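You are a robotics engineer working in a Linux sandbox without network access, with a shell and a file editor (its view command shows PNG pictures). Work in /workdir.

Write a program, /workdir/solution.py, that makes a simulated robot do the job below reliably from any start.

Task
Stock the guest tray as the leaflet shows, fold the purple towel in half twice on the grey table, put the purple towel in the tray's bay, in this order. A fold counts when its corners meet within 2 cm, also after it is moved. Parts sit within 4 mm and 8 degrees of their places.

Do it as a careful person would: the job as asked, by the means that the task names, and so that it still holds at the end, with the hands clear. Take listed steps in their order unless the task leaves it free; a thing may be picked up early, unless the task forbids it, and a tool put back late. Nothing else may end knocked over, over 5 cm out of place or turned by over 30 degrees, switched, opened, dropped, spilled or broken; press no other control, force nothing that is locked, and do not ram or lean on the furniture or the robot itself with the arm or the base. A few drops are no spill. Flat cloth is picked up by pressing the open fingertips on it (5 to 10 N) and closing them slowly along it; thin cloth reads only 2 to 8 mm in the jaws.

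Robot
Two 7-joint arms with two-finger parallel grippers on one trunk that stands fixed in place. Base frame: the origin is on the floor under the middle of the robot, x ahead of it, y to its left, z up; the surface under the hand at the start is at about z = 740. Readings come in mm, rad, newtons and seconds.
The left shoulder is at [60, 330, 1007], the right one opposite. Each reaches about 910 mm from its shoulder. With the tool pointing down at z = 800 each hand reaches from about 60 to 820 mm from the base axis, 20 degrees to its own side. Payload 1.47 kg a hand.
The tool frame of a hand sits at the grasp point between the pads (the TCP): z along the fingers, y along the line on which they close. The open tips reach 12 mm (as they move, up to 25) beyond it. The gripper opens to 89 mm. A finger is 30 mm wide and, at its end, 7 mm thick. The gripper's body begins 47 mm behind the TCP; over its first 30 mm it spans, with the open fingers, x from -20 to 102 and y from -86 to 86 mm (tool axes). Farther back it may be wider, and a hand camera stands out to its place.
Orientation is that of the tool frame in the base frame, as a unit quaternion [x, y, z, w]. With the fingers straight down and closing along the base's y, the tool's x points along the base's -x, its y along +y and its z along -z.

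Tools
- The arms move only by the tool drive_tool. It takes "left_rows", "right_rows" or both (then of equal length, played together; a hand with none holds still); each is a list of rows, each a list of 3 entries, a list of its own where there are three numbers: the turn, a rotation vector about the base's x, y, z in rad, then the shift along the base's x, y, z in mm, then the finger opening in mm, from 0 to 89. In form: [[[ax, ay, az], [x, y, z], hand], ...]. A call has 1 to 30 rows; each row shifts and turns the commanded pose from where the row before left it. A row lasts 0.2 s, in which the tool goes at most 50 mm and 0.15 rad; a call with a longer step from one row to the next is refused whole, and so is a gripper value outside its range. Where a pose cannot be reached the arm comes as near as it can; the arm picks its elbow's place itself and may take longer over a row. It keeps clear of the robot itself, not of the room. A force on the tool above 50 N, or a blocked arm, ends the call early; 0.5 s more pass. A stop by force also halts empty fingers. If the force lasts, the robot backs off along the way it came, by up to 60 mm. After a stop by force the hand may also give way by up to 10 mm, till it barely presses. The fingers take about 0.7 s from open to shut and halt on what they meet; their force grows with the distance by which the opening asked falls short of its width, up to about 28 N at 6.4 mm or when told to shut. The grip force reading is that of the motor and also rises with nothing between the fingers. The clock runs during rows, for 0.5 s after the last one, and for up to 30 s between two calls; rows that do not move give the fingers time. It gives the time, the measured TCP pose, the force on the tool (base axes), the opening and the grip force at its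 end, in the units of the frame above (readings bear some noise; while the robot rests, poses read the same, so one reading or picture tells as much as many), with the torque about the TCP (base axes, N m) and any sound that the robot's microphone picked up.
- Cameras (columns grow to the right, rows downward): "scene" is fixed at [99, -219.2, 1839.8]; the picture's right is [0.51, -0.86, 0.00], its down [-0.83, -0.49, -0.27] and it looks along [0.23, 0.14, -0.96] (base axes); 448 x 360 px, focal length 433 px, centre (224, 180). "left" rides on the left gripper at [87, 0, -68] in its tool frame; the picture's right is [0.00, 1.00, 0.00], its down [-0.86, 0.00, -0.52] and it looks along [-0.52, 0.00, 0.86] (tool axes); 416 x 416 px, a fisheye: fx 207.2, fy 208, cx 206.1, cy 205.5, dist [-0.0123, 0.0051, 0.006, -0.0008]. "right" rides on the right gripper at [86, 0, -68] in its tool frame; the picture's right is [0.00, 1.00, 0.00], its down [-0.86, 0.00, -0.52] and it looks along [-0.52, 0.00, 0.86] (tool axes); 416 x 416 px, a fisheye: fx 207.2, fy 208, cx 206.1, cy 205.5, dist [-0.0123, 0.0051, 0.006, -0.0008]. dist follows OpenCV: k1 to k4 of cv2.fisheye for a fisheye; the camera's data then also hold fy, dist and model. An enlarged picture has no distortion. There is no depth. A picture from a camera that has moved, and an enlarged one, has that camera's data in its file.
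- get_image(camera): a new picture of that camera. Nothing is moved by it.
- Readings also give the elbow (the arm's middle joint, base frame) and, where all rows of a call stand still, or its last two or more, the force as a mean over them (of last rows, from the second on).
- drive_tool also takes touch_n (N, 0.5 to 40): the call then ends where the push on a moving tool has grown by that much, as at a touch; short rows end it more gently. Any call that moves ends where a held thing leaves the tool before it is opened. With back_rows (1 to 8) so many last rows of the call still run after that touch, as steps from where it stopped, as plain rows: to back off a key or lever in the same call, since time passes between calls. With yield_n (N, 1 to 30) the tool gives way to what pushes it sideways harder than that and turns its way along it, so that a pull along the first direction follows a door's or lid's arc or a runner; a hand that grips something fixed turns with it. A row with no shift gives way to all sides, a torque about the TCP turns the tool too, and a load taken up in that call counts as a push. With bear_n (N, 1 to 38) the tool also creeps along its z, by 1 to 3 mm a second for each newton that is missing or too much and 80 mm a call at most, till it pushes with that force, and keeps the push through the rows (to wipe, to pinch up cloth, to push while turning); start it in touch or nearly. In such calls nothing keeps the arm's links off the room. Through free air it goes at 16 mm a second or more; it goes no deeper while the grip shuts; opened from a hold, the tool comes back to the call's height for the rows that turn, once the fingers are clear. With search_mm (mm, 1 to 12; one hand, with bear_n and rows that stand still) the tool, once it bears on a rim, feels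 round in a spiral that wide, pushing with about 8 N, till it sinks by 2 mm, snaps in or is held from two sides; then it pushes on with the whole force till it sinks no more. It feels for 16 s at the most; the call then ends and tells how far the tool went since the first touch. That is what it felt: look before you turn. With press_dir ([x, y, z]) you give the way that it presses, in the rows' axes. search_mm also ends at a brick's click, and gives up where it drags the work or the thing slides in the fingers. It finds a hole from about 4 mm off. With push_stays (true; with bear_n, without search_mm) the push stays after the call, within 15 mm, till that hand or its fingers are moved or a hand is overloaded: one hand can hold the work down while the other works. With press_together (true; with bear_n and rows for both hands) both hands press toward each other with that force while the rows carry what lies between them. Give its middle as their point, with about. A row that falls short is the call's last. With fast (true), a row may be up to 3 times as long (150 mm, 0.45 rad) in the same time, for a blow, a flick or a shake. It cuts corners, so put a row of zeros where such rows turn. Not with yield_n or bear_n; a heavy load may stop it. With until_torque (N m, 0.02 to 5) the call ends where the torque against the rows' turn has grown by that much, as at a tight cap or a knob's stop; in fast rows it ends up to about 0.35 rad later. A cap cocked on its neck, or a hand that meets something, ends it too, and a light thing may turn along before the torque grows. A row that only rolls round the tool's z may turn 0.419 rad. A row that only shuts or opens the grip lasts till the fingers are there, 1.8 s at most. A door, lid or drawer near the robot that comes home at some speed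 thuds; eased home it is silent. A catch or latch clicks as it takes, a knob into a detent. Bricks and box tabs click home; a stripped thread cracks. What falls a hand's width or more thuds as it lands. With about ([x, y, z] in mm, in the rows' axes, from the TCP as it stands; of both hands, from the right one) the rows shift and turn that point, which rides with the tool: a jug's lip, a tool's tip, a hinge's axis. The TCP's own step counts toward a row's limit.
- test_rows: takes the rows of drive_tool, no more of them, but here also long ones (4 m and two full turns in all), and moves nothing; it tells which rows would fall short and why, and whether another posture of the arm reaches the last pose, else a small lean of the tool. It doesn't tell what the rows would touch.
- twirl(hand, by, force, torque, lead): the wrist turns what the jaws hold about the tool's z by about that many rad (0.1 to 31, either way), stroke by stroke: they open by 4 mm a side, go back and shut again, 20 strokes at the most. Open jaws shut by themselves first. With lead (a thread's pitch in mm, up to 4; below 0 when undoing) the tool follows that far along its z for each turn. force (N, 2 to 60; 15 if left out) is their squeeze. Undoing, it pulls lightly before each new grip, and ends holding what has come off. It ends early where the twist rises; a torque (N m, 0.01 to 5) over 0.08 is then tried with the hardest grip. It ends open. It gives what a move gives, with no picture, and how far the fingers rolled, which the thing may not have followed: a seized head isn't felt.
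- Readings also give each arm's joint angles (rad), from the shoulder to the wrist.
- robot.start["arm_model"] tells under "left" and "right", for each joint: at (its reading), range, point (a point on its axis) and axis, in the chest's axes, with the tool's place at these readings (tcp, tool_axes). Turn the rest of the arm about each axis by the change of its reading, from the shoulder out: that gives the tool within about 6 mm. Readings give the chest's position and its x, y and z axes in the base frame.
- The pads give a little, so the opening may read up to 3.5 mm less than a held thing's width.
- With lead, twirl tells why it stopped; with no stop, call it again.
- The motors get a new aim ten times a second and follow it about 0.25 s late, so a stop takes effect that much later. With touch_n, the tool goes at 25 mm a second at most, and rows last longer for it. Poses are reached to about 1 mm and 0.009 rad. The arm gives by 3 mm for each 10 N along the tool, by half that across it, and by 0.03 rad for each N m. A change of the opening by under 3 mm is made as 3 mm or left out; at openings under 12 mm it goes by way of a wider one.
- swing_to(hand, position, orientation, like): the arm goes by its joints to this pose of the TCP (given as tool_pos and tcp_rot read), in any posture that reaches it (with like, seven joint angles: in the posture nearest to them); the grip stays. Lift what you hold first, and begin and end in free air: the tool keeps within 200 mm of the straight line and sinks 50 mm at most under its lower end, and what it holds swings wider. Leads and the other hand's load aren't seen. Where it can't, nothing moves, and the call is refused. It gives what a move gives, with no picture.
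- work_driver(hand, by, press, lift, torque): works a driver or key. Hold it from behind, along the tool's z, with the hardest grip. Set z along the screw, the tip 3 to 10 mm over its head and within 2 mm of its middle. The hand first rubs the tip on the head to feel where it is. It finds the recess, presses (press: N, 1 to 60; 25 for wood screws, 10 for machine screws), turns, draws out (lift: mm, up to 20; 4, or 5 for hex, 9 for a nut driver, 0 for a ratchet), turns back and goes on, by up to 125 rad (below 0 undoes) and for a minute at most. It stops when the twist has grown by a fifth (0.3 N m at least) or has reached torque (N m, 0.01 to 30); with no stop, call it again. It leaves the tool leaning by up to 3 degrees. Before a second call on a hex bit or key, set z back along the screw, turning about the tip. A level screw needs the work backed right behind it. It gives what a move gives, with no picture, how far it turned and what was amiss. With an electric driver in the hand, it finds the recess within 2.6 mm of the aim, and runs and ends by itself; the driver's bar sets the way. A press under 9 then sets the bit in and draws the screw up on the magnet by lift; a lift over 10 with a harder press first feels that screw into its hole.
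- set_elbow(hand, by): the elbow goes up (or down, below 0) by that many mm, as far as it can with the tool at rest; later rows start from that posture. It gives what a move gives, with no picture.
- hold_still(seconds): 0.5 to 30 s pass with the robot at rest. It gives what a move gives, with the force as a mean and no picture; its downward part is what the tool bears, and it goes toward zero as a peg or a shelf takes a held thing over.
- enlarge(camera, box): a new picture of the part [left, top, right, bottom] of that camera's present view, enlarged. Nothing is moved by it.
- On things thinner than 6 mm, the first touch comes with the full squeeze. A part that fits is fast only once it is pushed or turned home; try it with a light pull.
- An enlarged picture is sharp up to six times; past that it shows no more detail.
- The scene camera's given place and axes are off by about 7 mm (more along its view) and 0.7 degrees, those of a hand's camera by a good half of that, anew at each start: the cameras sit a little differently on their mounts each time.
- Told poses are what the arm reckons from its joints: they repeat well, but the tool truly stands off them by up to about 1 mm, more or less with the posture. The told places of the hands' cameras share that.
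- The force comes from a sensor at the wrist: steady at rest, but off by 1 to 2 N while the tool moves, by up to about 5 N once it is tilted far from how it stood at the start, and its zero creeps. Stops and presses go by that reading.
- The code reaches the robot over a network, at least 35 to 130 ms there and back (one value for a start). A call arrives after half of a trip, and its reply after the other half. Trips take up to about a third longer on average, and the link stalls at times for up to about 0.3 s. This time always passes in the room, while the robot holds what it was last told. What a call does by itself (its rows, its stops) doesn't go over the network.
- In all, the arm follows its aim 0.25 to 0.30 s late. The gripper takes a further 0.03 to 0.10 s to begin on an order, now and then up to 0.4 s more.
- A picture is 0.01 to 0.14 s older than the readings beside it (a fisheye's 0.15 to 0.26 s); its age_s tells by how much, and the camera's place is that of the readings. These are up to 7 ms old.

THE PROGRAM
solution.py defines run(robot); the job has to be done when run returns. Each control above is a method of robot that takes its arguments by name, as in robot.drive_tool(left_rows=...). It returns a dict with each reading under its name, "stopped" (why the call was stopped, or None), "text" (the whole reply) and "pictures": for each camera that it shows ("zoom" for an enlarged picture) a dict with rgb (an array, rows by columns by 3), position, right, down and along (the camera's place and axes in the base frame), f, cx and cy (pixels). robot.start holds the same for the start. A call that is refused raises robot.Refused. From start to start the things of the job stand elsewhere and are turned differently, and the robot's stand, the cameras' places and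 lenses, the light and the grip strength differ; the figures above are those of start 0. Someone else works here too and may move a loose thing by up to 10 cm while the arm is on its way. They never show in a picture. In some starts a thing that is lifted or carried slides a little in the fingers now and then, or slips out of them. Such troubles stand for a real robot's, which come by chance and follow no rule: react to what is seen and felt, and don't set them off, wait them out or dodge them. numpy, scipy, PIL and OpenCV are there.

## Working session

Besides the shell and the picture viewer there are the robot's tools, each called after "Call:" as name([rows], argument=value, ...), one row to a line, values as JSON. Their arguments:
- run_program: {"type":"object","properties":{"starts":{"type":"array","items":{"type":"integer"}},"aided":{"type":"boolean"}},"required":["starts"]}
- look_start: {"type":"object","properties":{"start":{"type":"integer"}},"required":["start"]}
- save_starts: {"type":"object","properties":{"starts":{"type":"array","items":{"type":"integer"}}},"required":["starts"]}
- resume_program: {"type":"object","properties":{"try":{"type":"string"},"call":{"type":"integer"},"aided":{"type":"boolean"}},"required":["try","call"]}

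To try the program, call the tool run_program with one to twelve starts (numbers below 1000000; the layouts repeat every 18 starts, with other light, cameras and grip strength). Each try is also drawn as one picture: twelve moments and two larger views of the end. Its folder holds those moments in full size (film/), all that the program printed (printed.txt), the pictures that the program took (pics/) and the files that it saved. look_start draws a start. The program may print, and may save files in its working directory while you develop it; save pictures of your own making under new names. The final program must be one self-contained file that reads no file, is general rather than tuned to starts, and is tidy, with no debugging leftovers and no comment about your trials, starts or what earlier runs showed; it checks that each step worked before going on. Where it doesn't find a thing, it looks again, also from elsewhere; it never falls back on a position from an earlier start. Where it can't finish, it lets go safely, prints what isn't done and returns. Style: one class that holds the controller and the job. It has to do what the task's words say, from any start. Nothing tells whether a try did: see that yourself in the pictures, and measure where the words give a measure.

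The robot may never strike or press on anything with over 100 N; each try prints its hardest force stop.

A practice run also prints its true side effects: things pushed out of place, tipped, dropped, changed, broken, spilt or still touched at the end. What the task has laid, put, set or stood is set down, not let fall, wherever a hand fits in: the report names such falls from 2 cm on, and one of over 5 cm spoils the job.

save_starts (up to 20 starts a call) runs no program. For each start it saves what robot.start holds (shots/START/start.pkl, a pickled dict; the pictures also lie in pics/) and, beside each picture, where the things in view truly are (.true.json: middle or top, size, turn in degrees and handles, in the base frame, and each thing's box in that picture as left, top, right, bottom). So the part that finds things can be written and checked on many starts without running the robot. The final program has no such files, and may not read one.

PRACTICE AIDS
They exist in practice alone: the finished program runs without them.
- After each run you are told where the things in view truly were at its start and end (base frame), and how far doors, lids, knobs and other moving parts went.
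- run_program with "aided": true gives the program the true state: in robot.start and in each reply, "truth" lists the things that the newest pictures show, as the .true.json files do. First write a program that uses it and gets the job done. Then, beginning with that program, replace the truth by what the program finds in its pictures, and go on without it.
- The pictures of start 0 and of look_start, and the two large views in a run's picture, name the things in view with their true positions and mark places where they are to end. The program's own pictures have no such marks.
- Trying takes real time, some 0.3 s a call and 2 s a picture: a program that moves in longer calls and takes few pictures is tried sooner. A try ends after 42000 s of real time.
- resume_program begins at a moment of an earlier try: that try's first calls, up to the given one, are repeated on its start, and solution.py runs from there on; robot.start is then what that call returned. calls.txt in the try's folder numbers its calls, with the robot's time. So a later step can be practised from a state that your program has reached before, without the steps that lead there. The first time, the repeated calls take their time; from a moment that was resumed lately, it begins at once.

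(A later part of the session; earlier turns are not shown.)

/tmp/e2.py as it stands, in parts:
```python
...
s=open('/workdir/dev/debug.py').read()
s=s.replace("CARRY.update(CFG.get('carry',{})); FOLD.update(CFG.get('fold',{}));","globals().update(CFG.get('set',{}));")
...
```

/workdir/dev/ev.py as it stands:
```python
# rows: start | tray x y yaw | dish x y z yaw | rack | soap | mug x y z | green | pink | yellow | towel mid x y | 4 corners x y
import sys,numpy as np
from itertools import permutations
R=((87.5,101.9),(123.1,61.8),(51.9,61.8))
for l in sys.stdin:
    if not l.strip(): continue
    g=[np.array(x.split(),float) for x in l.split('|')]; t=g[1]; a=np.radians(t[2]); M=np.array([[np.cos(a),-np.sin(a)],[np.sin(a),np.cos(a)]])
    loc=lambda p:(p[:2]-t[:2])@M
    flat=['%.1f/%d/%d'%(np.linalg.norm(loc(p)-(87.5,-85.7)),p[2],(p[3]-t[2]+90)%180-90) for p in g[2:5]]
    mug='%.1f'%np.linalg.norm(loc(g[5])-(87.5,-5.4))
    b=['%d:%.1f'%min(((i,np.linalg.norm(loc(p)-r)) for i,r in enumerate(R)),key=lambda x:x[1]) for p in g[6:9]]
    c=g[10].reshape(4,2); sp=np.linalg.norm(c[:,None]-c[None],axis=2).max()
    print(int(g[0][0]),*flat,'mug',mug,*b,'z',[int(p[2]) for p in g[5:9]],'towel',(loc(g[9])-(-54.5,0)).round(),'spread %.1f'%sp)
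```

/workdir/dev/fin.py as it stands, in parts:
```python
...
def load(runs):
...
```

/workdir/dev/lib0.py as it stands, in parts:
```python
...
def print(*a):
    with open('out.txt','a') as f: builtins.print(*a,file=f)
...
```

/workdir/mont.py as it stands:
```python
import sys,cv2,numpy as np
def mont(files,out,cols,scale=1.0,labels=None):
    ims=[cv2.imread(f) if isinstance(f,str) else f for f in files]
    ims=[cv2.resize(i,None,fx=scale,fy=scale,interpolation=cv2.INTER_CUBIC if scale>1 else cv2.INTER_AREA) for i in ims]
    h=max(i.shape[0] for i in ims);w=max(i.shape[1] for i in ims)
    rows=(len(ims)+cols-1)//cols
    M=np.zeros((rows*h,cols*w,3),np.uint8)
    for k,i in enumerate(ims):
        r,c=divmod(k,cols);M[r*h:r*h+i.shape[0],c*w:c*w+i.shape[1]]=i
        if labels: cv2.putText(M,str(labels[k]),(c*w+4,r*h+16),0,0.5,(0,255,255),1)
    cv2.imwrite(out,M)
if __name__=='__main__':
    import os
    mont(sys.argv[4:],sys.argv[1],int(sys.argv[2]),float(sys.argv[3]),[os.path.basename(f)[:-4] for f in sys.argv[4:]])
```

Call:
run_program(starts=[424,425,426,427,428,429,430,431,432,433,434,435])

```text
start 424: the program ran to its end; ended at 547 s after 342 calls; force stops 0; side effects: none; picture: runs/078_start424/film.png
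truly, at the start (base frame, mm): bamboo guest tray middle [416.0, -436.0, 752.0], turned 75.0 degrees; white soap dish middle [344.0, 412.0, 758.0], turned -80.0 degrees; bamboo soap rack middle [437.0, 260.0, 750.0], turned -82.0 degrees; orange guest soap middle [324.0, 309.0, 762.0], turned -34.0 degrees; blue tooth mug middle [384.0, 145.0, 790.0], turned -79.0 degrees; green guest bottle middle [327.0, 207.0, 790.0], turned 3.0 degrees; pink guest bottle middle [409.0, 363.0, 790.0], turned -84.0 degrees; yellow guest bottle middle [288.0, 143.0, 790.0], turned 59.0 degrees; purple towel middle [436.0, -33.0, 744.0], its own corners [[269.0, 100.0, 743.0], [257.0, -147.0, 743.0], [598.0, -162.0, 749.0], [613.0, 79.0, 756.0]], 100% lying open; grey table top [645.0, -70.0, 740.0], turned -90.0 degrees; tray's bay top [402.0, -489.0, 747.0], turned 75.0 degrees; toiletries board middle [350.0, 260.0, 744.0], turned -90.0 degrees; guest tray leaflet middle [695.0, -173.0, 873.0], turned -90.0 degrees
truly, at the end (base frame, mm): bamboo guest tray middle [416.0, -436.0, 752.0], turned 75.0 degrees; white soap dish middle [522.0, -374.0, 768.0], turned -105.0 degrees; bamboo soap rack middle [521.0, -375.0, 767.0], turned -106.0 degrees; orange guest soap middle [521.0, -376.0, 785.0], turned -105.0 degrees; blue tooth mug middle [445.0, -353.0, 788.0], turned -134.0 degrees; green guest bottle middle [371.0, -370.0, 788.0], turned -105.0 degrees; pink guest bottle middle [341.0, -325.0, 788.0], turned -79.0 degrees; yellow guest bottle middle [389.0, -302.0, 788.0], turned 2.0 degrees; purple towel middle [401.0, -486.0, 762.0], its own corners [[344.0, -424.0, 750.0], [346.0, -415.0, 772.0], [343.0, -408.0, 757.0], [345.0, -411.0, 752.0]], 26% lying open; grey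 table top [645.0, -70.0, 740.0], turned -90.0 degrees; tray's bay top [402.0, -489.0, 747.0], turned 75.0 degrees; toiletries board middle [350.0, 260.0, 744.0], turned -90.0 degrees

start 425: the program ran to its end; ended at 707 s after 459 calls; force stops 0; side effects: none; picture: runs/078_start425/film.png
truly, at the start (base frame, mm): bamboo guest tray middle [435.0, -424.0, 752.0], turned 92.0 degrees; white soap dish middle [287.0, 382.0, 758.0], turned -88.0 degrees; bamboo soap rack middle [407.0, 295.0, 753.0], turned -86.0 degrees; orange guest soap middle [314.0, 279.0, 762.0], turned 4.0 degrees; blue tooth mug middle [410.0, 200.0, 790.0], turned -86.0 degrees; green guest bottle middle [235.0, 162.0, 754.0], turned -81.0 degrees; pink guest bottle middle [345.0, 157.0, 790.0], turned 177.0 degrees; yellow guest bottle middle [435.0, 383.0, 790.0], turned -37.0 degrees; purple towel middle [452.0, -45.0, 744.0], its own corners [[276.0, 75.0, 743.0], [282.0, -172.0, 743.0], [618.0, -161.0, 760.0], [618.0, 80.0, 760.0]], 100% lying open; grey table top [645.0, -70.0, 740.0], turned -90.0 degrees; tray's bay top [437.0, -478.0, 747.0], turned 92.0 degrees; toiletries board middle [361.0, 257.0, 744.0], turned -86.0 degrees; guest tray leaflet middle [710.0, -120.0, 873.0], turned -90.0 degrees
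truly, at the end (base frame, mm): bamboo guest tray middle [435.0, -424.0, 752.0], turned 92.0 degrees; white soap dish middle [517.0, -333.0, 768.0], turned 92.0 degrees; bamboo soap rack middle [517.0, -334.0, 767.0], turned -88.0 degrees; orange guest soap middle [519.0, -333.0, 785.0], turned -88.0 degrees; blue tooth mug middle [438.0, -335.0, 788.0], turned -156.0 degrees; green guest bottle middle [371.0, -373.0, 788.0], turned -76.0 degrees; pink guest bottle middle [330.0, -340.0, 788.0], turned 120.0 degrees; yellow guest bottle middle [368.0, -303.0, 788.0], turned -102.0 degrees; purple towel middle [429.0, -473.0, 761.0], its own corners [[356.0, -423.0, 750.0], [351.0, -423.0, 773.0], [353.0, -412.0, 758.0], [351.0, -413.0, 752.0]], 27% lying open; grey table top [645.0, -70.0, 740.0], turned -90.0 degrees; tray's bay top [437.0, -478.0, 747.0], turned 92.0 degrees; toiletries board middle [361.0, 257.0, 744.0], turned -86.0 degrees

start 426: the program ran to its end; ended at 424 s after 291 calls; force stops 0; side effects: gt yellow on the floor; picture: runs/078_start426/film.png
truly, at the start (base frame, mm): bamboo guest tray middle [409.0, -391.0, 752.0], turned -85.0 degrees; white soap dish middle [305.0, 396.0, 758.0], turned 70.0 degrees; bamboo soap rack middle [406.0, 278.0, 753.0], turned -92.0 degrees; orange guest soap middle [279.0, 142.0, 762.0], turned -169.0 degrees; blue tooth mug middle [399.0, 184.0, 790.0], turned -92.0 degrees; green guest bottle middle [279.0, 231.0, 790.0], turned -77.0 degrees; pink guest bottle middle [361.0, 118.0, 790.0], turned 56.0 degrees; yellow guest bottle middle [410.0, 435.0, 754.0], turned -5.0 degrees; purple towel middle [439.0, -49.0, 743.0], its own corners [[266.0, 75.0, 743.0], [266.0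, -173.0, 743.0], [608.0, -169.0, 743.0], [612.0, 72.0, 749.0]], 100% lying open; grey table top [645.0, -70.0, 740.0], turned -90.0 degrees; tray's bay top [404.0, -337.0, 747.0], turned -85.0 degrees; guest tray leaflet middle [710.0, -120.0, 873.0], turned -90.0 degrees; toiletries board middle [357.0, 245.0, 744.0], turned -92.0 degrees
truly, at the end (base frame, mm): bamboo guest tray middle [409.0, -391.0, 752.0], turned -85.0 degrees; white soap dish middle [330.0, -486.0, 768.0], turned -84.0 degrees; bamboo soap rack middle [332.0, -484.0, 767.0], turned 96.0 degrees; orange guest soap middle [332.0, -487.0, 785.0], turned 95.0 degrees; blue tooth mug middle [399.0, 184.0, 790.0], turned -92.0 degrees; green guest bottle middle [279.0, 231.0, 790.0], turned -77.0 degrees; pink guest bottle middle [361.0, 118.0, 790.0], turned 56.0 degrees; yellow guest bottle middle [393.0, 433.0, 14.0], turned -5.0 degrees; purple towel middle [439.0, -49.0, 743.0], its own corners [[266.0, 75.0, 743.0], [266.0, -173.0, 743.0], [608.0, -169.0, 743.0], [612.0, 72.0, 749.0]], 100% lying open; grey table top [645.0, -70.0, 740.0], turned -90.0 degrees; tray's bay top [404.0, -337.0, 747.0], turned -85.0 degrees; toiletries board middle [357.0, 245.0, 744.0], turned -92.0 degrees
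Not done: stock the tray, fold the towel, put the towel in the bay (the yellow bottle is not to be seen).

start 427: the program ran to its end; ended at 588 s after 366 calls; force stops 0; side effects: none; picture: runs/078_start427/film.png
truly, at the start (base frame, mm): bamboo guest tray middle [399.0, -321.0, 752.0], turned 96.0 degrees; white soap dish middle [332.0, 475.0, 758.0], turned 3.0 degrees; bamboo soap rack middle [429.0, 415.0, 753.0], turned -178.0 degrees; orange guest soap middle [266.0, 397.0, 761.0], turned 0.0 degrees; blue tooth mug middle [406.0, 307.0, 790.0], turned -87.0 degrees; green guest bottle middle [488.0, 526.0, 754.0], turned 99.0 degrees; pink guest bottle middle [326.0, 275.0, 790.0], turned 137.0 degrees; yellow guest bottle middle [289.0, 220.0, 790.0], turned 34.0 degrees; purple towel middle [451.0, 50.0, 744.0], its own corners [[276.0, 173.0, 743.0], [279.0, -75.0, 743.0], [617.0, -68.0, 757.0], [618.0, 173.0, 760.0]], 100% lying open; grey table top [645.0, 30.0, 740.0], turned -90.0 degrees; tray's bay top [405.0, -375.0, 747.0], turned 96.0 degrees; toiletries board middle [358.0, 364.0, 744.0], turned -87.0 degrees; guest tray leaflet middle [710.0, -20.0, 873.0], turned -90.0 degrees
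truly, at the end (base frame, mm): bamboo guest tray middle [399.0, -321.0, 752.0], turned 96.0 degrees; white soap dish middle [474.0, -224.0, 768.0], turned -84.0 degrees; bamboo soap rack middle [473.0, -224.0, 767.0], turned 96.0 degrees; orange guest soap middle [474.0, -224.0, 785.0], turned -83.0 degrees; blue tooth mug middle [395.0, -234.0, 788.0], turned 164.0 degrees; green guest bottle middle [332.0, -277.0, 788.0], turned -53.0 degrees; pink guest bottle middle [289.0, -246.0, 788.0], turned 159.0 degrees; yellow guest bottle middle [324.0, -206.0, 788.0], turned -11.0 degrees; purple towel middle [411.0, -372.0, 762.0], its own corners [[489.0, -417.0, 750.0], [489.0, -422.0, 773.0], [484.0, -434.0, 755.0], [489.0, -429.0, 752.0]], 27% lying open; grey table top [645.0, 30.0, 740.0], turned -90.0 degrees; tray's bay top [405.0, -375.0, 747.0], turned 96.0 degrees; toiletries board middle [358.0, 364.0, 744.0], turned -87.0 degrees

start 428: the program ran to its end; ended at 558 s after 345 calls; force stops 0; side effects: none; picture: runs/078_start428/film.png
truly, at the start (base frame, mm): bamboo guest tray middle [429.0, -344.0, 752.0], turned -104.0 degrees; white soap dish middle [301.0, 403.0, 758.0], turned -65.0 degrees; bamboo soap rack middle [439.0, 322.0, 750.0], turned -93.0 degrees; orange guest soap middle [351.0, 281.0, 762.0], turned 32.0 degrees; blue tooth mug middle [395.0, 200.0, 790.0], turned -90.0 degrees; green guest bottle middle [335.0, 204.0, 790.0], turned -14.0 degrees; pink guest bottle middle [381.0, 125.0, 790.0], turned -70.0 degrees; yellow guest bottle middle [482.0, 122.0, 754.0], turned 90.0 degrees; purple towel middle [438.0, -35.0, 743.0], its own corners [[271.0, 98.0, 743.0], [259.0, -150.0, 743.0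], [602.0, -163.0, 743.0], [616.0, 77.0, 753.0]], 100% lying open; grey table top [645.0, -70.0, 740.0], turned -90.0 degrees; tray's bay top [442.0, -291.0, 747.0], turned -104.0 degrees; guest tray leaflet middle [711.0, -104.0, 873.0], turned -90.0 degrees; toiletries board middle [350.0, 260.0, 744.0], turned -90.0 degrees
truly, at the end (base frame, mm): bamboo guest tray middle [429.0, -344.0, 752.0], turned -104.0 degrees; white soap dish middle [323.0, -409.0, 768.0], turned 76.0 degrees; bamboo soap rack middle [326.0, -408.0, 767.0], turned 77.0 degrees; orange guest soap middle [326.0, -409.0, 785.0], turned -104.0 degrees; blue tooth mug middle [404.0, -427.0, 788.0], turned -167.0 degrees; green guest bottle middle [477.0, -408.0, 788.0], turned -82.0 degrees; pink guest bottle middle [507.0, -452.0, 788.0], turned -135.0 degrees; yellow guest bottle middle [460.0, -479.0, 788.0], turned 59.0 degrees; purple towel middle [441.0, -285.0, 762.0], its own corners [[384.0, -220.0, 750.0], [379.0, -217.0, 774.0], [382.0, -207.0, 757.0], [382.0, -209.0, 751.0]], 27% lying open; grey table top [645.0, -70.0, 740.0], turned -90.0 degrees; tray's bay top [442.0, -291.0, 747.0], turned -104.0 degrees; toiletries board middle [350.0, 260.0, 744.0], turned -90.0 degrees

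start 429: the program ran to its end; ended at 670 s after 413 calls; force stops 0; side effects: none; picture: runs/078_start429/film.png
truly, at the start (base frame, mm): bamboo guest tray middle [405.0, -239.0, 752.0], turned -104.0 degrees; white soap dish middle [342.0, 504.0, 758.0], turned -149.0 degrees; bamboo soap rack middle [441.0, 434.0, 753.0], turned -74.0 degrees; orange guest soap middle [316.0, 405.0, 762.0], turned -2.0 degrees; blue tooth mug middle [387.0, 331.0, 790.0], turned 90.0 degrees; green guest bottle middle [324.0, 317.0, 790.0], turned -95.0 degrees; pink guest bottle middle [283.0, 254.0, 790.0], turned 4.0 degrees; yellow guest bottle middle [379.0, 185.0, 754.0], turned 177.0 degrees; purple towel middle [446.0, 14.0, 746.0], its own corners [[268.0, 132.0, 743.0], [287.0, -113.0, 756.0], [614.0, -101.0, 753.0], [613.0, 140.0, 753.0]], 97% lying open; grey table top [645.0, 30.0, 740.0], turned -90.0 degrees; tray's bay top [418.0, -187.0, 747.0], turned -104.0 degrees; guest tray leaflet middle [710.0, -20.0, 873.0], turned -90.0 degrees; toiletries board middle [360.0, 378.0, 744.0], turned -92.0 degrees
truly, at the end (base frame, mm): bamboo guest tray middle [405.0, -239.0, 752.0], turned -104.0 degrees; white soap dish middle [301.0, -303.0, 768.0], turned 76.0 degrees; bamboo soap rack middle [302.0, -306.0, 767.0], turned -104.0 degrees; orange guest soap middle [303.0, -304.0, 785.0], turned -104.0 degrees; blue tooth mug middle [380.0, -324.0, 788.0], turned -39.0 degrees; green guest bottle middle [453.0, -304.0, 788.0], turned 156.0 degrees; pink guest bottle middle [484.0, -348.0, 788.0], turned -65.0 degrees; yellow guest bottle middle [436.0, -374.0, 788.0], turned 125.0 degrees; purple towel middle [411.0, -188.0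, 762.0], its own corners [[353.0, -119.0, 750.0], [350.0, -119.0, 773.0], [360.0, -105.0, 757.0], [358.0, -113.0, 754.0]], 27% lying open; grey table top [645.0, 30.0, 740.0], turned -90.0 degrees; tray's bay top [418.0, -187.0, 747.0], turned -104.0 degrees; toiletries board middle [360.0, 379.0, 744.0], turned -92.0 degrees

start 430: the program ran to its end; ended at 564 s after 340 calls; force stops 0; side effects: none; picture: runs/078_start430/film.png
truly, at the start (base frame, mm): bamboo guest tray middle [412.0, -402.0, 752.0], turned 116.0 degrees; white soap dish middle [299.0, 392.0, 758.0], turned -138.0 degrees; bamboo soap rack middle [440.0, 284.0, 753.0], turned -28.0 degrees; orange guest soap middle [304.0, 282.0, 762.0], turned -100.0 degrees; blue tooth mug middle [427.0, 402.0, 790.0], turned -121.0 degrees; green guest bottle middle [289.0, 112.0, 790.0], turned -73.0 degrees; pink guest bottle middle [342.0, 199.0, 790.0], turned 121.0 degrees; yellow guest bottle middle [395.0, 113.0, 790.0], turned -45.0 degrees; purple towel middle [443.0, -35.0, 743.0], its own corners [[274.0, 96.0, 743.0], [265.0, -152.0, 743.0], [607.0, -162.0, 743.0], [617.0, 79.0, 758.0]], 100% lying open; grey table top [645.0, -70.0, 740.0], turned -90.0 degrees; tray's bay top [436.0, -451.0, 747.0], turned 116.0 degrees; guest tray leaflet middle [710.0, -120.0, 873.0], turned -90.0 degrees; toiletries board middle [372.0, 258.0, 744.0], turned -90.0 degrees
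truly, at the end (base frame, mm): bamboo guest tray middle [412.0, -402.0, 752.0], turned 116.0 degrees; white soap dish middle [451.0, -286.0, 768.0], turned 116.0 degrees; bamboo soap rack middle [450.0, -286.0, 767.0], turned -63.0 degrees; orange guest soap middle [450.0, -288.0, 785.0], turned 116.0 degrees; blue tooth mug middle [379.0, -321.0, 788.0], turned 158.0 degrees; green guest bottle middle [334.0, -382.0, 788.0], turned -141.0 degrees; pink guest bottle middle [282.0, -367.0, 788.0], turned 52.0 degrees; yellow guest bottle middle [303.0, -318.0, 788.0], turned -89.0 degrees; purple towel middle [439.0, -449.0, 761.0], its own corners [[521.0, -465.0, 750.0], [533.0, -466.0, 773.0], [534.0, -473.0, 756.0], [534.0, -468.0, 750.0]], 27% lying open; grey table top [645.0, -70.0, 740.0], turned -90.0 degrees; tray's bay top [436.0, -451.0, 747.0], turned 116.0 degrees; toiletries board middle [372.0, 258.0, 744.0], turned -90.0 degrees

start 431: the program ran to its end; ended at 532 s after 340 calls; force stops 0; side effects: none; picture: runs/078_start431/film.png
truly, at the start (base frame, mm): bamboo guest tray middle [460.0, -461.0, 752.0], turned 6.0 degrees; white soap dish middle [328.0, 403.0, 758.0], turned 161.0 degrees; bamboo soap rack middle [476.0, 386.0, 753.0], turned 23.0 degrees; orange guest soap middle [392.0, 319.0, 762.0], turned 168.0 degrees; blue tooth mug middle [471.0, 238.0, 790.0], turned -79.0 degrees; green guest bottle middle [473.0, 168.0, 790.0], turned -174.0 degrees; pink guest bottle middle [319.0, 116.0, 754.0], turned 102.0 degrees; yellow guest bottle middle [413.0, 167.0, 790.0], turned 47.0 degrees; purple towel middle [490.0, -85.0, 743.0], its own corners [[314.0, 37.0, 743.0], [318.0, -211.0, 743.0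], [660.0, -202.0, 744.0], [661.0, 38.0, 748.0]], 100% lying open; grey table top [695.0, -70.0, 740.0], turned -90.0 degrees; tray's bay top [406.0, -466.0, 747.0], turned 6.0 degrees; toiletries board middle [416.0, 288.0, 744.0], turned -79.0 degrees; guest tray leaflet middle [760.0, -120.0, 873.0], turned -90.0 degrees
truly, at the end (base frame, mm): bamboo guest tray middle [460.0, -461.0, 752.0], turned 6.0 degrees; white soap dish middle [557.0, -538.0, 768.0], turned 6.0 degrees; bamboo soap rack middle [555.0, -537.0, 767.0], turned 6.0 degrees; orange guest soap middle [557.0, -537.0, 785.0], turned 6.0 degrees; blue tooth mug middle [548.0, -457.0, 788.0], turned -123.0 degrees; green guest bottle middle [505.0, -394.0, 788.0], turned 135.0 degrees; pink guest bottle middle [538.0, -350.0, 788.0], turned 141.0 degrees; yellow guest bottle middle [577.0, -387.0, 788.0], turned -12.0 degrees; purple towel middle [407.0, -463.0, 762.0], its own corners [[453.0, -395.0, 750.0], [454.0, -384.0, 774.0], [465.0, -385.0, 756.0], [463.0, -386.0, 751.0]], 26% lying open; grey table top [695.0, -70.0, 740.0], turned -90.0 degrees; tray's bay top [406.0, -466.0, 747.0], turned 6.0 degrees; toiletries board middle [416.0, 288.0, 744.0], turned -79.0 degrees

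start 432: the program ran to its end; ended at 538 s after 323 calls; force stops 0; side effects: none; picture: runs/078_start432/film.png
truly, at the start (base frame, mm): bamboo guest tray middle [435.0, -358.0, 752.0], turned 82.0 degrees; white soap dish middle [318.0, 406.0, 758.0], turned -135.0 degrees; bamboo soap rack middle [438.0, 376.0, 753.0], turned -111.0 degrees; orange guest soap middle [297.0, 317.0, 762.0], turned -6.0 degrees; blue tooth mug middle [398.0, 227.0, 790.0], turned -92.0 degrees; green guest bottle middle [308.0, 241.0, 790.0], turned -2.0 degrees; pink guest bottle middle [328.0, 195.0, 790.0], turned 175.0 degrees; yellow guest bottle middle [390.0, 157.0, 790.0], turned -3.0 degrees; purple towel middle [426.0, 19.0, 743.0], its own corners [[256.0, 148.0, 754.0], [248.0, -98.0, 743.0], [592.0, -106.0, 743.0], [603.0, 135.0, 744.0]], 100% lying open; grey table top [645.0, -20.0, 740.0], turned -90.0 degrees; tray's bay top [428.0, -412.0, 747.0], turned 82.0 degrees; toiletries board middle [356.0, 289.0, 744.0], turned -92.0 degrees; guest tray leaflet middle [712.0, -112.0, 873.0], turned -90.0 degrees
truly, at the end (base frame, mm): bamboo guest tray middle [435.0, -358.0, 752.0], turned 82.0 degrees; white soap dish middle [532.0, -282.0, 768.0], turned 82.0 degrees; bamboo soap rack middle [532.0, -283.0, 767.0], turned -97.0 degrees; orange guest soap middle [533.0, -283.0, 785.0], turned -98.0 degrees; blue tooth mug middle [453.0, -271.0, 788.0], turned -142.0 degrees; green guest bottle middle [382.0, -298.0, 788.0], turned -59.0 degrees; pink guest bottle middle [347.0, -257.0, 788.0], turned 120.0 degrees; yellow guest bottle middle [390.0, -228.0, 788.0], turned -38.0 degrees; purple towel middle [422.0, -413.0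, 762.0], its own corners [[356.0, -351.0, 750.0], [361.0, -345.0, 773.0], [366.0, -336.0, 756.0], [359.0, -339.0, 751.0]], 27% lying open; grey table top [645.0, -20.0, 740.0], turned -90.0 degrees; tray's bay top [428.0, -412.0, 747.0], turned 82.0 degrees; toiletries board middle [356.0, 289.0, 744.0], turned -93.0 degrees

start 433: the program ran to its end; ended at 528 s after 326 calls; force stops 0; side effects: none; picture: runs/078_start433/film.png
truly, at the start (base frame, mm): bamboo guest tray middle [473.0, -526.0, 752.0], turned 17.0 degrees; white soap dish middle [354.0, 349.0, 758.0], turned 50.0 degrees; bamboo soap rack middle [444.0, 246.0, 753.0], turned -93.0 degrees; orange guest soap middle [375.0, 219.0, 762.0], turned -3.0 degrees; blue tooth mug middle [401.0, 135.0, 790.0], turned -139.0 degrees; green guest bottle middle [319.0, 114.0, 790.0], turned 174.0 degrees; pink guest bottle middle [359.0, 66.0, 790.0], turned 172.0 degrees; yellow guest bottle middle [480.0, 401.0, 754.0], turned -3.0 degrees; purple towel middle [492.0, -101.0, 743.0], its own corners [[322.0, 28.0, 743.0], [315.0, -220.0, 743.0], [658.0, -226.0, 743.0], [666.0, 15.0, 756.0]], 100% lying open; grey table top [695.0, -120.0, 740.0], turned -90.0 degrees; tray's bay top [421.0, -542.0, 747.0], turned 17.0 degrees; guest tray leaflet middle [760.0, -170.0, 873.0], turned -90.0 degrees; toiletries board middle [395.0, 214.0, 744.0], turned -93.0 degrees
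truly, at the end (base frame, mm): bamboo guest tray middle [473.0, -526.0, 752.0], turned 17.0 degrees; white soap dish middle [582.0, -582.0, 768.0], turned 17.0 degrees; bamboo soap rack middle [582.0, -582.0, 767.0], turned -163.0 degrees; orange guest soap middle [582.0, -581.0, 785.0], turned -163.0 degrees; blue tooth mug middle [559.0, -505.0, 788.0], turned 146.0 degrees; green guest bottle middle [505.0, -451.0, 788.0], turned 94.0 degrees; pink guest bottle middle [527.0, -403.0, 788.0], turned 83.0 degrees; yellow guest bottle middle [571.0, -430.0, 788.0], turned -170.0 degrees; purple towel middle [416.0, -534.0, 761.0], its own corners [[446.0, -450.0, 750.0], [453.0, -450.0, 773.0], [461.0, -450.0, 757.0], [456.0, -442.0, 752.0]], 27% lying open; grey table top [695.0, -120.0, 740.0], turned -90.0 degrees; tray's bay top [421.0, -542.0, 747.0], turned 17.0 degrees; toiletries board middle [395.0, 214.0, 744.0], turned -93.0 degrees

start 434: the program ran to its end; ended at 534 s after 319 calls; force stops 0; side effects: none; picture: runs/078_start434/film.png
truly, at the start (base frame, mm): bamboo guest tray middle [414.0, -373.0, 752.0], turned 180.0 degrees; white soap dish middle [302.0, 369.0, 758.0], turned 134.0 degrees; bamboo soap rack middle [401.0, 270.0, 753.0], turned -91.0 degrees; orange guest soap middle [308.0, 262.0, 762.0], turned -1.0 degrees; blue tooth mug middle [412.0, 176.0, 790.0], turned -144.0 degrees; green guest bottle middle [282.0, 205.0, 790.0], turned -107.0 degrees; pink guest bottle middle [285.0, 107.0, 790.0], turned 176.0 degrees; yellow guest bottle middle [333.0, 108.0, 790.0], turned 13.0 degrees; purple towel middle [410.0, -89.0, 743.0], its own corners [[235.0, 36.0, 743.0], [236.0, -212.0, 743.0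], [579.0, -209.0, 743.0], [584.0, 32.0, 744.0]], 100% lying open; grey table top [645.0, -70.0, 740.0], turned -90.0 degrees; tray's bay top [468.0, -374.0, 747.0], turned 180.0 degrees; toiletries board middle [353.0, 236.0, 744.0], turned -91.0 degrees; guest tray leaflet middle [712.0, -99.0, 873.0], turned -90.0 degrees
truly, at the end (base frame, mm): bamboo guest tray middle [414.0, -373.0, 752.0], turned 180.0 degrees; white soap dish middle [328.0, -288.0, 768.0], turned 0.0 degrees; bamboo soap rack middle [326.0, -288.0, 767.0], turned 180.0 degrees; orange guest soap middle [325.0, -290.0, 785.0], turned -1.0 degrees; blue tooth mug middle [327.0, -369.0, 788.0], turned 153.0 degrees; green guest bottle middle [361.0, -436.0, 788.0], turned 173.0 degrees; pink guest bottle middle [325.0, -474.0, 788.0], turned 88.0 degrees; yellow guest bottle middle [290.0, -435.0, 788.0], turned -65.0 degrees; purple towel middle [465.0, -367.0, 760.0], its own corners [[517.0, -294.0, 750.0], [522.0, -293.0, 776.0], [532.0, -295.0, 758.0], [530.0, -293.0, 752.0]], 27% lying open; grey table top [645.0, -70.0, 740.0], turned -90.0 degrees; tray's bay top [468.0, -374.0, 747.0], turned 180.0 degrees; toiletries board middle [353.0, 236.0, 744.0], turned -91.0 degrees

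start 435: the program ran to its end; ended at 594 s after 364 calls; force stops 0; side effects: none; picture: runs/078_start435/film.png
truly, at the start (base frame, mm): bamboo guest tray middle [410.0, -400.0, 752.0], turned 61.0 degrees; white soap dish middle [412.0, 488.0, 758.0], turned 86.0 degrees; bamboo soap rack middle [403.0, 376.0, 753.0], turned -84.0 degrees; orange guest soap middle [320.0, 336.0, 762.0], turned 154.0 degrees; blue tooth mug middle [410.0, 281.0, 790.0], turned -84.0 degrees; green guest bottle middle [295.0, 434.0, 790.0], turned 158.0 degrees; pink guest bottle middle [343.0, 239.0, 790.0], turned 56.0 degrees; yellow guest bottle middle [440.0, 211.0, 790.0], turned -11.0 degrees; purple towel middle [443.0, 58.0, 744.0], its own corners [[267.0, 177.0, 751.0], [273.0, -70.0, 743.0], [614.0, -57.0, 752.0], [612.0, 184.0, 750.0]], 100% lying open; grey table top [645.0, 30.0, 740.0], turned -90.0 degrees; tray's bay top [383.0, -447.0, 747.0], turned 61.0 degrees; guest tray leaflet middle [710.0, -20.0, 873.0], turned -90.0 degrees; toiletries board middle [359.0, 336.0, 744.0], turned -84.0 degrees
truly, at the end (base frame, mm): bamboo guest tray middle [410.0, -400.0, 752.0], turned 61.0 degrees; white soap dish middle [527.0, -364.0, 768.0], turned 61.0 degrees; bamboo soap rack middle [526.0, -364.0, 767.0], turned -119.0 degrees; orange guest soap middle [528.0, -363.0, 785.0], turned 62.0 degrees; blue tooth mug middle [457.0, -325.0, 788.0], turned -91.0 degrees; green guest bottle middle [381.0, -324.0, 788.0], turned 47.0 degrees; pink guest bottle middle [363.0, -273.0, 788.0], turned -2.0 degrees; yellow guest bottle middle [416.0, -262.0, 788.0], turned -57.0 degrees; purple towel middle [378.0, -442.0, 761.0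], its own corners [[340.0, -363.0, 750.0], [337.0, -360.0, 774.0], [345.0, -352.0, 759.0], [341.0, -352.0, 753.0]], 27% lying open; grey table top [645.0, 30.0, 740.0], turned -90.0 degrees; tray's bay top [383.0, -447.0, 747.0], turned 61.0 degrees; toiletries board middle [359.0, 336.0, 744.0], turned -84.0 degrees
```

```bash
cd /workdir && md5sum solution.py && python3 dev/ev.py <<'E'
424|416 -436 75|522 -374 768 -105|521 -375 767 -106|521 -376 785 -105|445 -353 788|371 -370 788|341 -325 788|389 -302 788|401 -486|344 -424 346 -415 343 -408 345 -411
425|435 -424 92|517 -333 768 92|517 -334 767 -88|519 -333 785 -88|438 -335 788|371 -373 788|330 -340 788|368 -303 788|429 -473|356 -423 351 -423 353 -412 351 -413
427|399 -321 96|474 -224 768 -84|473 -224 767 96|474 -224 785 -83|395 -234 788|332 -277 788|289 -246 788|324 -206 788|411 -372|489 -417 489 -422 484 -434 489 -429
428|429 -344 -104|323 -409 768 76|326 -408 767 77|326 -409 785 -104|404 -427 788|477 -408 788|507 -452 788|460 -479 788|441 -285|384 -220 379 -217 382 -207 382 -209
429|405 -239 -104|301 -303 768 76|302 -306 767 -104|303 -304 785 -104|380 -324 788|453 -304 788|484 -348 788|436 -374 788|411 -188|353 -119 350 -119 360 -105 358 -113
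430|412 -402 116|451 -286 768 116|450 -286 767 -63|450 -288 785 116|379 -321 788|334 -382 788|282 -367 788|303 -318 788|439 -449|521 -465 533 -466 534 -473 534 -468
431|460 -461 6|557 -538 768 6|555 -537 767 6|557 -537 785 6|548 -457 788|505 -394 788|538 -350 788|577 -387 788|407 -463|453 -395 454 -384 465 -385 463 -386
432|435 -358 82|532 -282 768 82|532 -283 767 -97|533 -283 785 -98|453 -271 788|382 -298 788|347 -257 788|390 -228 788|422 -413|356 -351 361 -345 366 -336 359 -339
433|473 -526 17|582 -582 768 17|582 -582 767 -163|582 -581 785 -163|559 -505 788|505 -451 788|527 -403 788|571 -430 788|416 -534|446 -450 453 -450 461 -450 456 -442
434|414 -373 180|328 -288 768 0|326 -288 767 180|325 -290 785 -1|327 -369 788|361 -436 788|325 -474 788|290 -435 788|465 -367|517 -294 522 -293 532 -295 530 -293
435|410 -400 61|527 -364 768 61|526 -364 767 -119|528 -363 785 62|457 -325 788|381 -324 788|363 -273 788|416 -262 788|378 -442|340 -363 337 -360 345 -352 341 -352
E
ls runs/078_start426 runs/078_start426/film; cat runs/078_start426/printed.txt; grep -c . runs/078_start426/calls.txt; for r in runs/078_start*; do echo $r $(grep -c "left the tool" $r/calls.txt) $(wc -c < $r/printed.txt); done
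```

```text
4923436c4a00be750833a462c89d4949  solution.py
424 0.7/768/0 1.4/767/-1 2.4/785/0 mug 1.1 2:1.3 0:0.8 1:1.2 z [788, 788, 788, 788] towel [2. 2.] spread 16.0
425 0.8/768/0 0.7/767/0 1.5/785/0 mug 1.5 2:1.4 0:0.2 1:1.0 z [788, 788, 788, 788] towel [6. 8.] spread 11.4
427 1.5/768/0 2.3/767/0 1.5/785/1 mug 0.6 2:1.2 0:1.5 1:1.2 z [788, 788, 788, 788] towel [ 3. -7.] spread 17.7
428 1.9/768/0 1.3/767/1 1.6/785/0 mug 1.5 2:1.4 0:1.6 1:1.0 z [788, 788, 788, 788] towel [-6. -3.] spread 13.2
429 0.4/768/0 3.1/767/0 2.5/785/0 mug 2.0 2:0.7 0:1.4 1:1.0 z [788, 788, 788, 788] towel [ 4. -7.] spread 17.2
430 0.4/768/0 0.7/767/1 2.3/785/0 mug 0.5 2:0.5 0:1.0 1:0.7 z [788, 788, 788, 788] towel [ 0. -4.] spread 15.3
431 1.4/768/0 1.0/767/0 1.0/785/0 mug 0.5 2:0.2 0:1.7 1:1.1 z [788, 788, 788, 788] towel [2. 4.] spread 15.6
432 1.3/768/0 0.3/767/1 1.0/785/0 mug 1.2 2:1.0 0:0.8 1:1.1 z [788, 788, 788, 788] towel [-2.  5.] spread 18.0
433 0.5/768/0 0.5/767/0 1.4/785/0 mug 0.9 2:0.8 0:0.1 1:1.9 z [788, 788, 788, 788] towel [-2.  9.] spread 15.0
434 1.7/768/0 0.9/767/0 3.1/785/-1 mug 1.5 2:1.6 0:1.7 1:0.9 z [788, 788, 788, 788] towel [ 4. -6.] spread 15.0
435 1.1/768/0 1.7/767/0 2.1/785/1 mug 1.1 2:0.7 0:1.1 1:0.5 z [788, 788, 788, 788] towel [2. 8.] spread 12.1
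runs/078_start426:
calls.txt
film
film.png
pics
printed.txt
solution.py

runs/078_start426/film:
00_0s.png
01_22s.png
02_51s.png
03_86s.png
04_112s.png
05_131s.png
06_164s.png
07_198s.png
08_248s.png
09_292s.png
10_366s.png
11_424s.png
Not done: stock the tray, fold the towel, put the towel in the bay (the yellow bottle is not to be seen).
291
runs/078_start424 0 0
runs/078_start425 0 0
runs/078_start426 0 106
runs/078_start427 0 0
runs/078_start428 0 0
runs/078_start429 0 0
runs/078_start430 0 0
runs/078_start431 0 0
runs/078_start432 0 0
runs/078_start433 0 0
runs/078_start434 0 0
runs/078_start435 0 0
```

View /workdir/runs/078_start426/film.png

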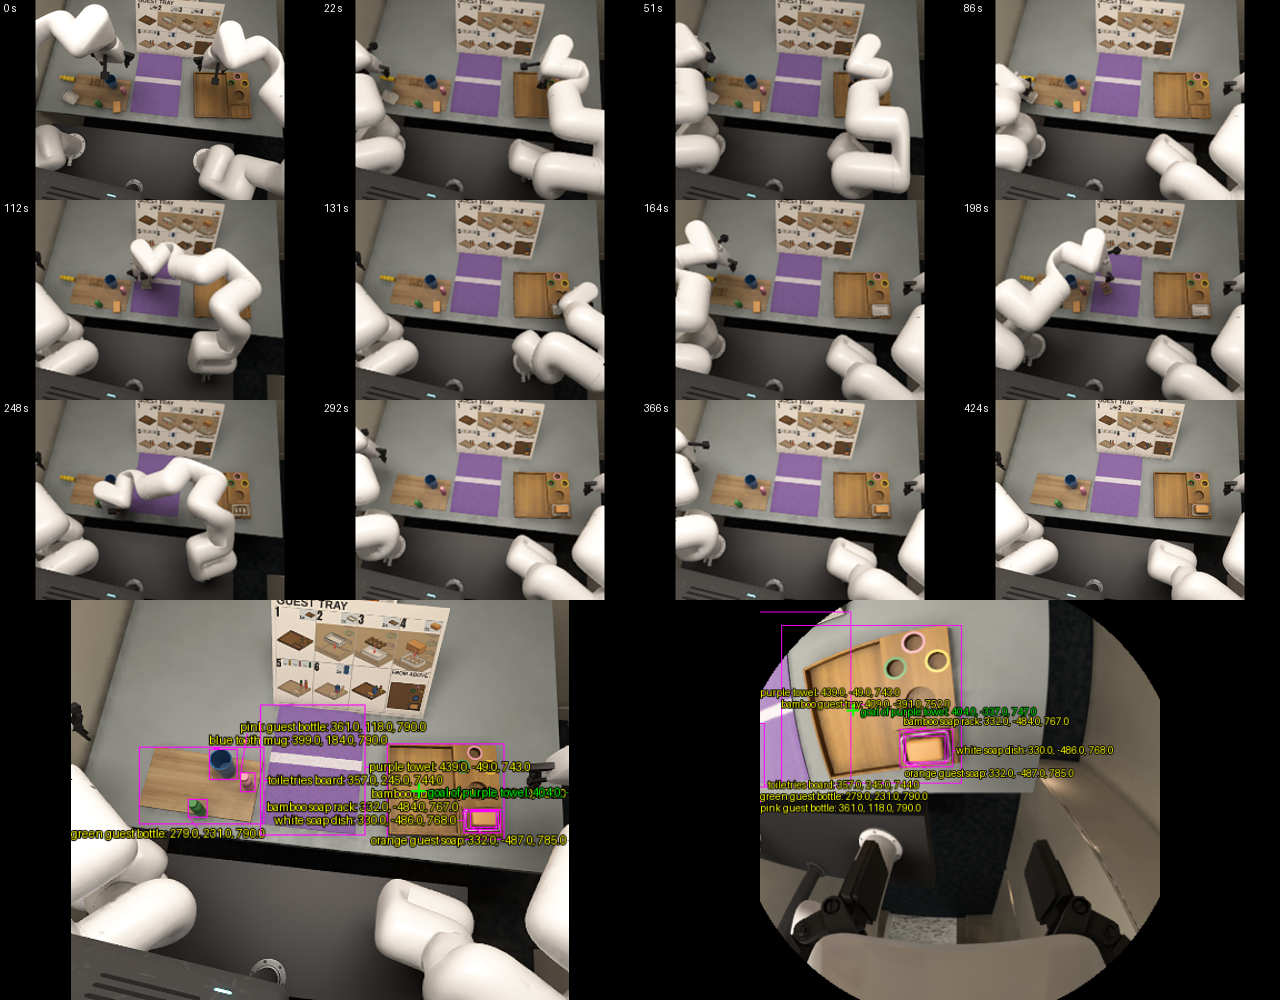

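```bash
cd /workdir && head -3 runs/078_start426/calls.txt | cut -c1-250; awk '{print}' runs/078_start426/calls.txt | sed -n '165,225p' | cut -c1-230; ls runs/078_start426/pics | tail -80 | grep png | tr '\n' ' '
```

```text
1 3.4 s swing_to
2 6.4 s swing_to
3 6.5 s get_image
165 256.1 s drive_tool
166 256.2 s enlarge
167 256.4 s get_image
168 257.6 s drive_tool
169 258.7 s drive_tool
170 261.3 s drive_tool
171 262.5 s drive_tool
172 264.2 s drive_tool
173 265.6 s drive_tool
174 265.8 s enlarge
175 266.1 s get_image
176 271.1 s drive_tool
177 271.3 s test_rows
178 272.5 s drive_tool
179 274.0 s swing_to
180 275.4 s drive_tool
181 275.6 s enlarge
182 276.5 s drive_tool
183 279.6 s drive_tool
184 280.8 s drive_tool
185 282.1 s drive_tool
186 282.2 s test_rows
187 283.5 s drive_tool
188 284.8 s swing_to
189 285.6 s drive_tool
190 287.3 s drive_tool
191 287.4 s get_image
192 288.3 s drive_tool
193 290.7 s swing_to
194 291.9 s drive_tool
195 292.0 s get_image
196 292.9 s drive_tool
197 295.3 s swing_to
198 296.6 s drive_tool
199 296.7 s get_image
200 297.9 s drive_tool
201 299.2 s swing_to
202 300.4 s drive_tool
203 304.7 s drive_tool
204 304.8 s get_image
205 304.9 s get_image
206 305.8 s drive_tool
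207 308.2 s swing_to
208 309.6 s drive_tool
209 312.0 s drive_tool
210 312.1 s get_image
211 312.3 s get_image
212 313.2 s drive_tool
213 314.7 s swing_to
214 315.9 s drive_tool
215 320.4 s drive_tool
216 320.5 s get_image
217 320.6 s get_image
218 321.5 s drive_tool
219 323.0 s swing_to
220 324.3 s drive_tool
221 328.7 s drive_tool
222 328.8 s get_image
223 329.0 s get_image
224 329.9 s drive_tool
225 332.3 s swing_to
173_zoom.png 174_right.png 182_zoom.png 183_right.png 186_zoom.png 194_zoom.png 195_right.png 203_zoom.png 204_right.png 210_zoom.png 221_left.png 226_left.png 230_left.png 235_left.png 236_right.png 242_left.png 243_right.png 248_left.png 249_right.png 255_left.png 256_right.png 261_left.png 262_right.png 267_left.png 268_right.png 275_left.png 279_left.png 283_left.png 289_left.png 290_right.png 295_left.png 296_right.png 302_left.png 303_right.png 308_left.png 309_right.png 314_left.png 315_right.png 321_left.png 322_right.png 
```

```bash
cd /workdir && python3 - <<'E'
import cv2,json
from mont import mont
n=['210_zoom','221_left','226_left','230_left']
ims=[cv2.resize(cv2.imread('runs/078_start426/pics/%s.png'%k),(416,416)) for k in n]
mont(ims,'v/a.png',4,1,n)
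for k in n:
    d=json.load(open('runs/078_start426/pics/%s.json'%k)); print(k,{a:d[a] for a in d if a in('position','along')})
E
```

```text
210_zoom {'position': [417.8, 530.9, 896.9], 'along': [-0.0365, -0.5087, -0.8602]}
221_left {'position': [411.9, 509.4, 1017.3], 'along': [0.0407, -0.5139, -0.8569]}
226_left {'position': [502.7, 444.9, 1016.9], 'along': [-0.5, -0.1307, -0.8561]}
230_left {'position': [454.7, 344.3, 1017.3], 'along': [-0.2161, 0.471, -0.8553]}
```

View /workdir/v/a.png

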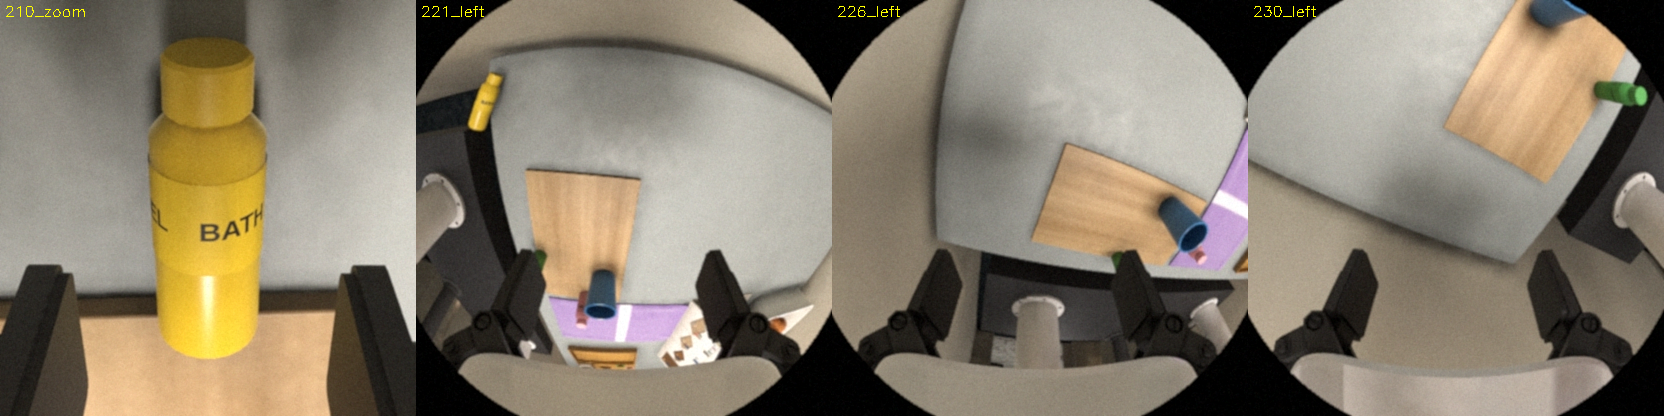

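```bash
cd /workdir && python3 - <<'E'
import cv2,glob,os
from mont import mont
ims=[];lab=[];z=[]
for n in [424,425,427,428,429,430,431,432,433,434,435]:
    d='runs/078_start%d/pics/'%n
    W=sorted(glob.glob(d+'*_right.png'),key=lambda p:int(os.path.basename(p).split('_')[0]))
    ims.append(cv2.imread(W[-2])[:330]); lab.append(str(n))
mont(ims,'v/a.png',4,1,lab)
for n in [424,425,427,428,429,430,431,432,433,434,435]:
    d='runs/078_start%d/pics/'%n
    Z=sorted(glob.glob(d+'*_zoom.png'),key=lambda p:int(os.path.basename(p).split('_')[0]))
    z.append(cv2.resize(cv2.imread(Z[-2]),(260,260)))
mont(z,'v/b.png',6,1,lab)
E
```

```text
(no output)
```

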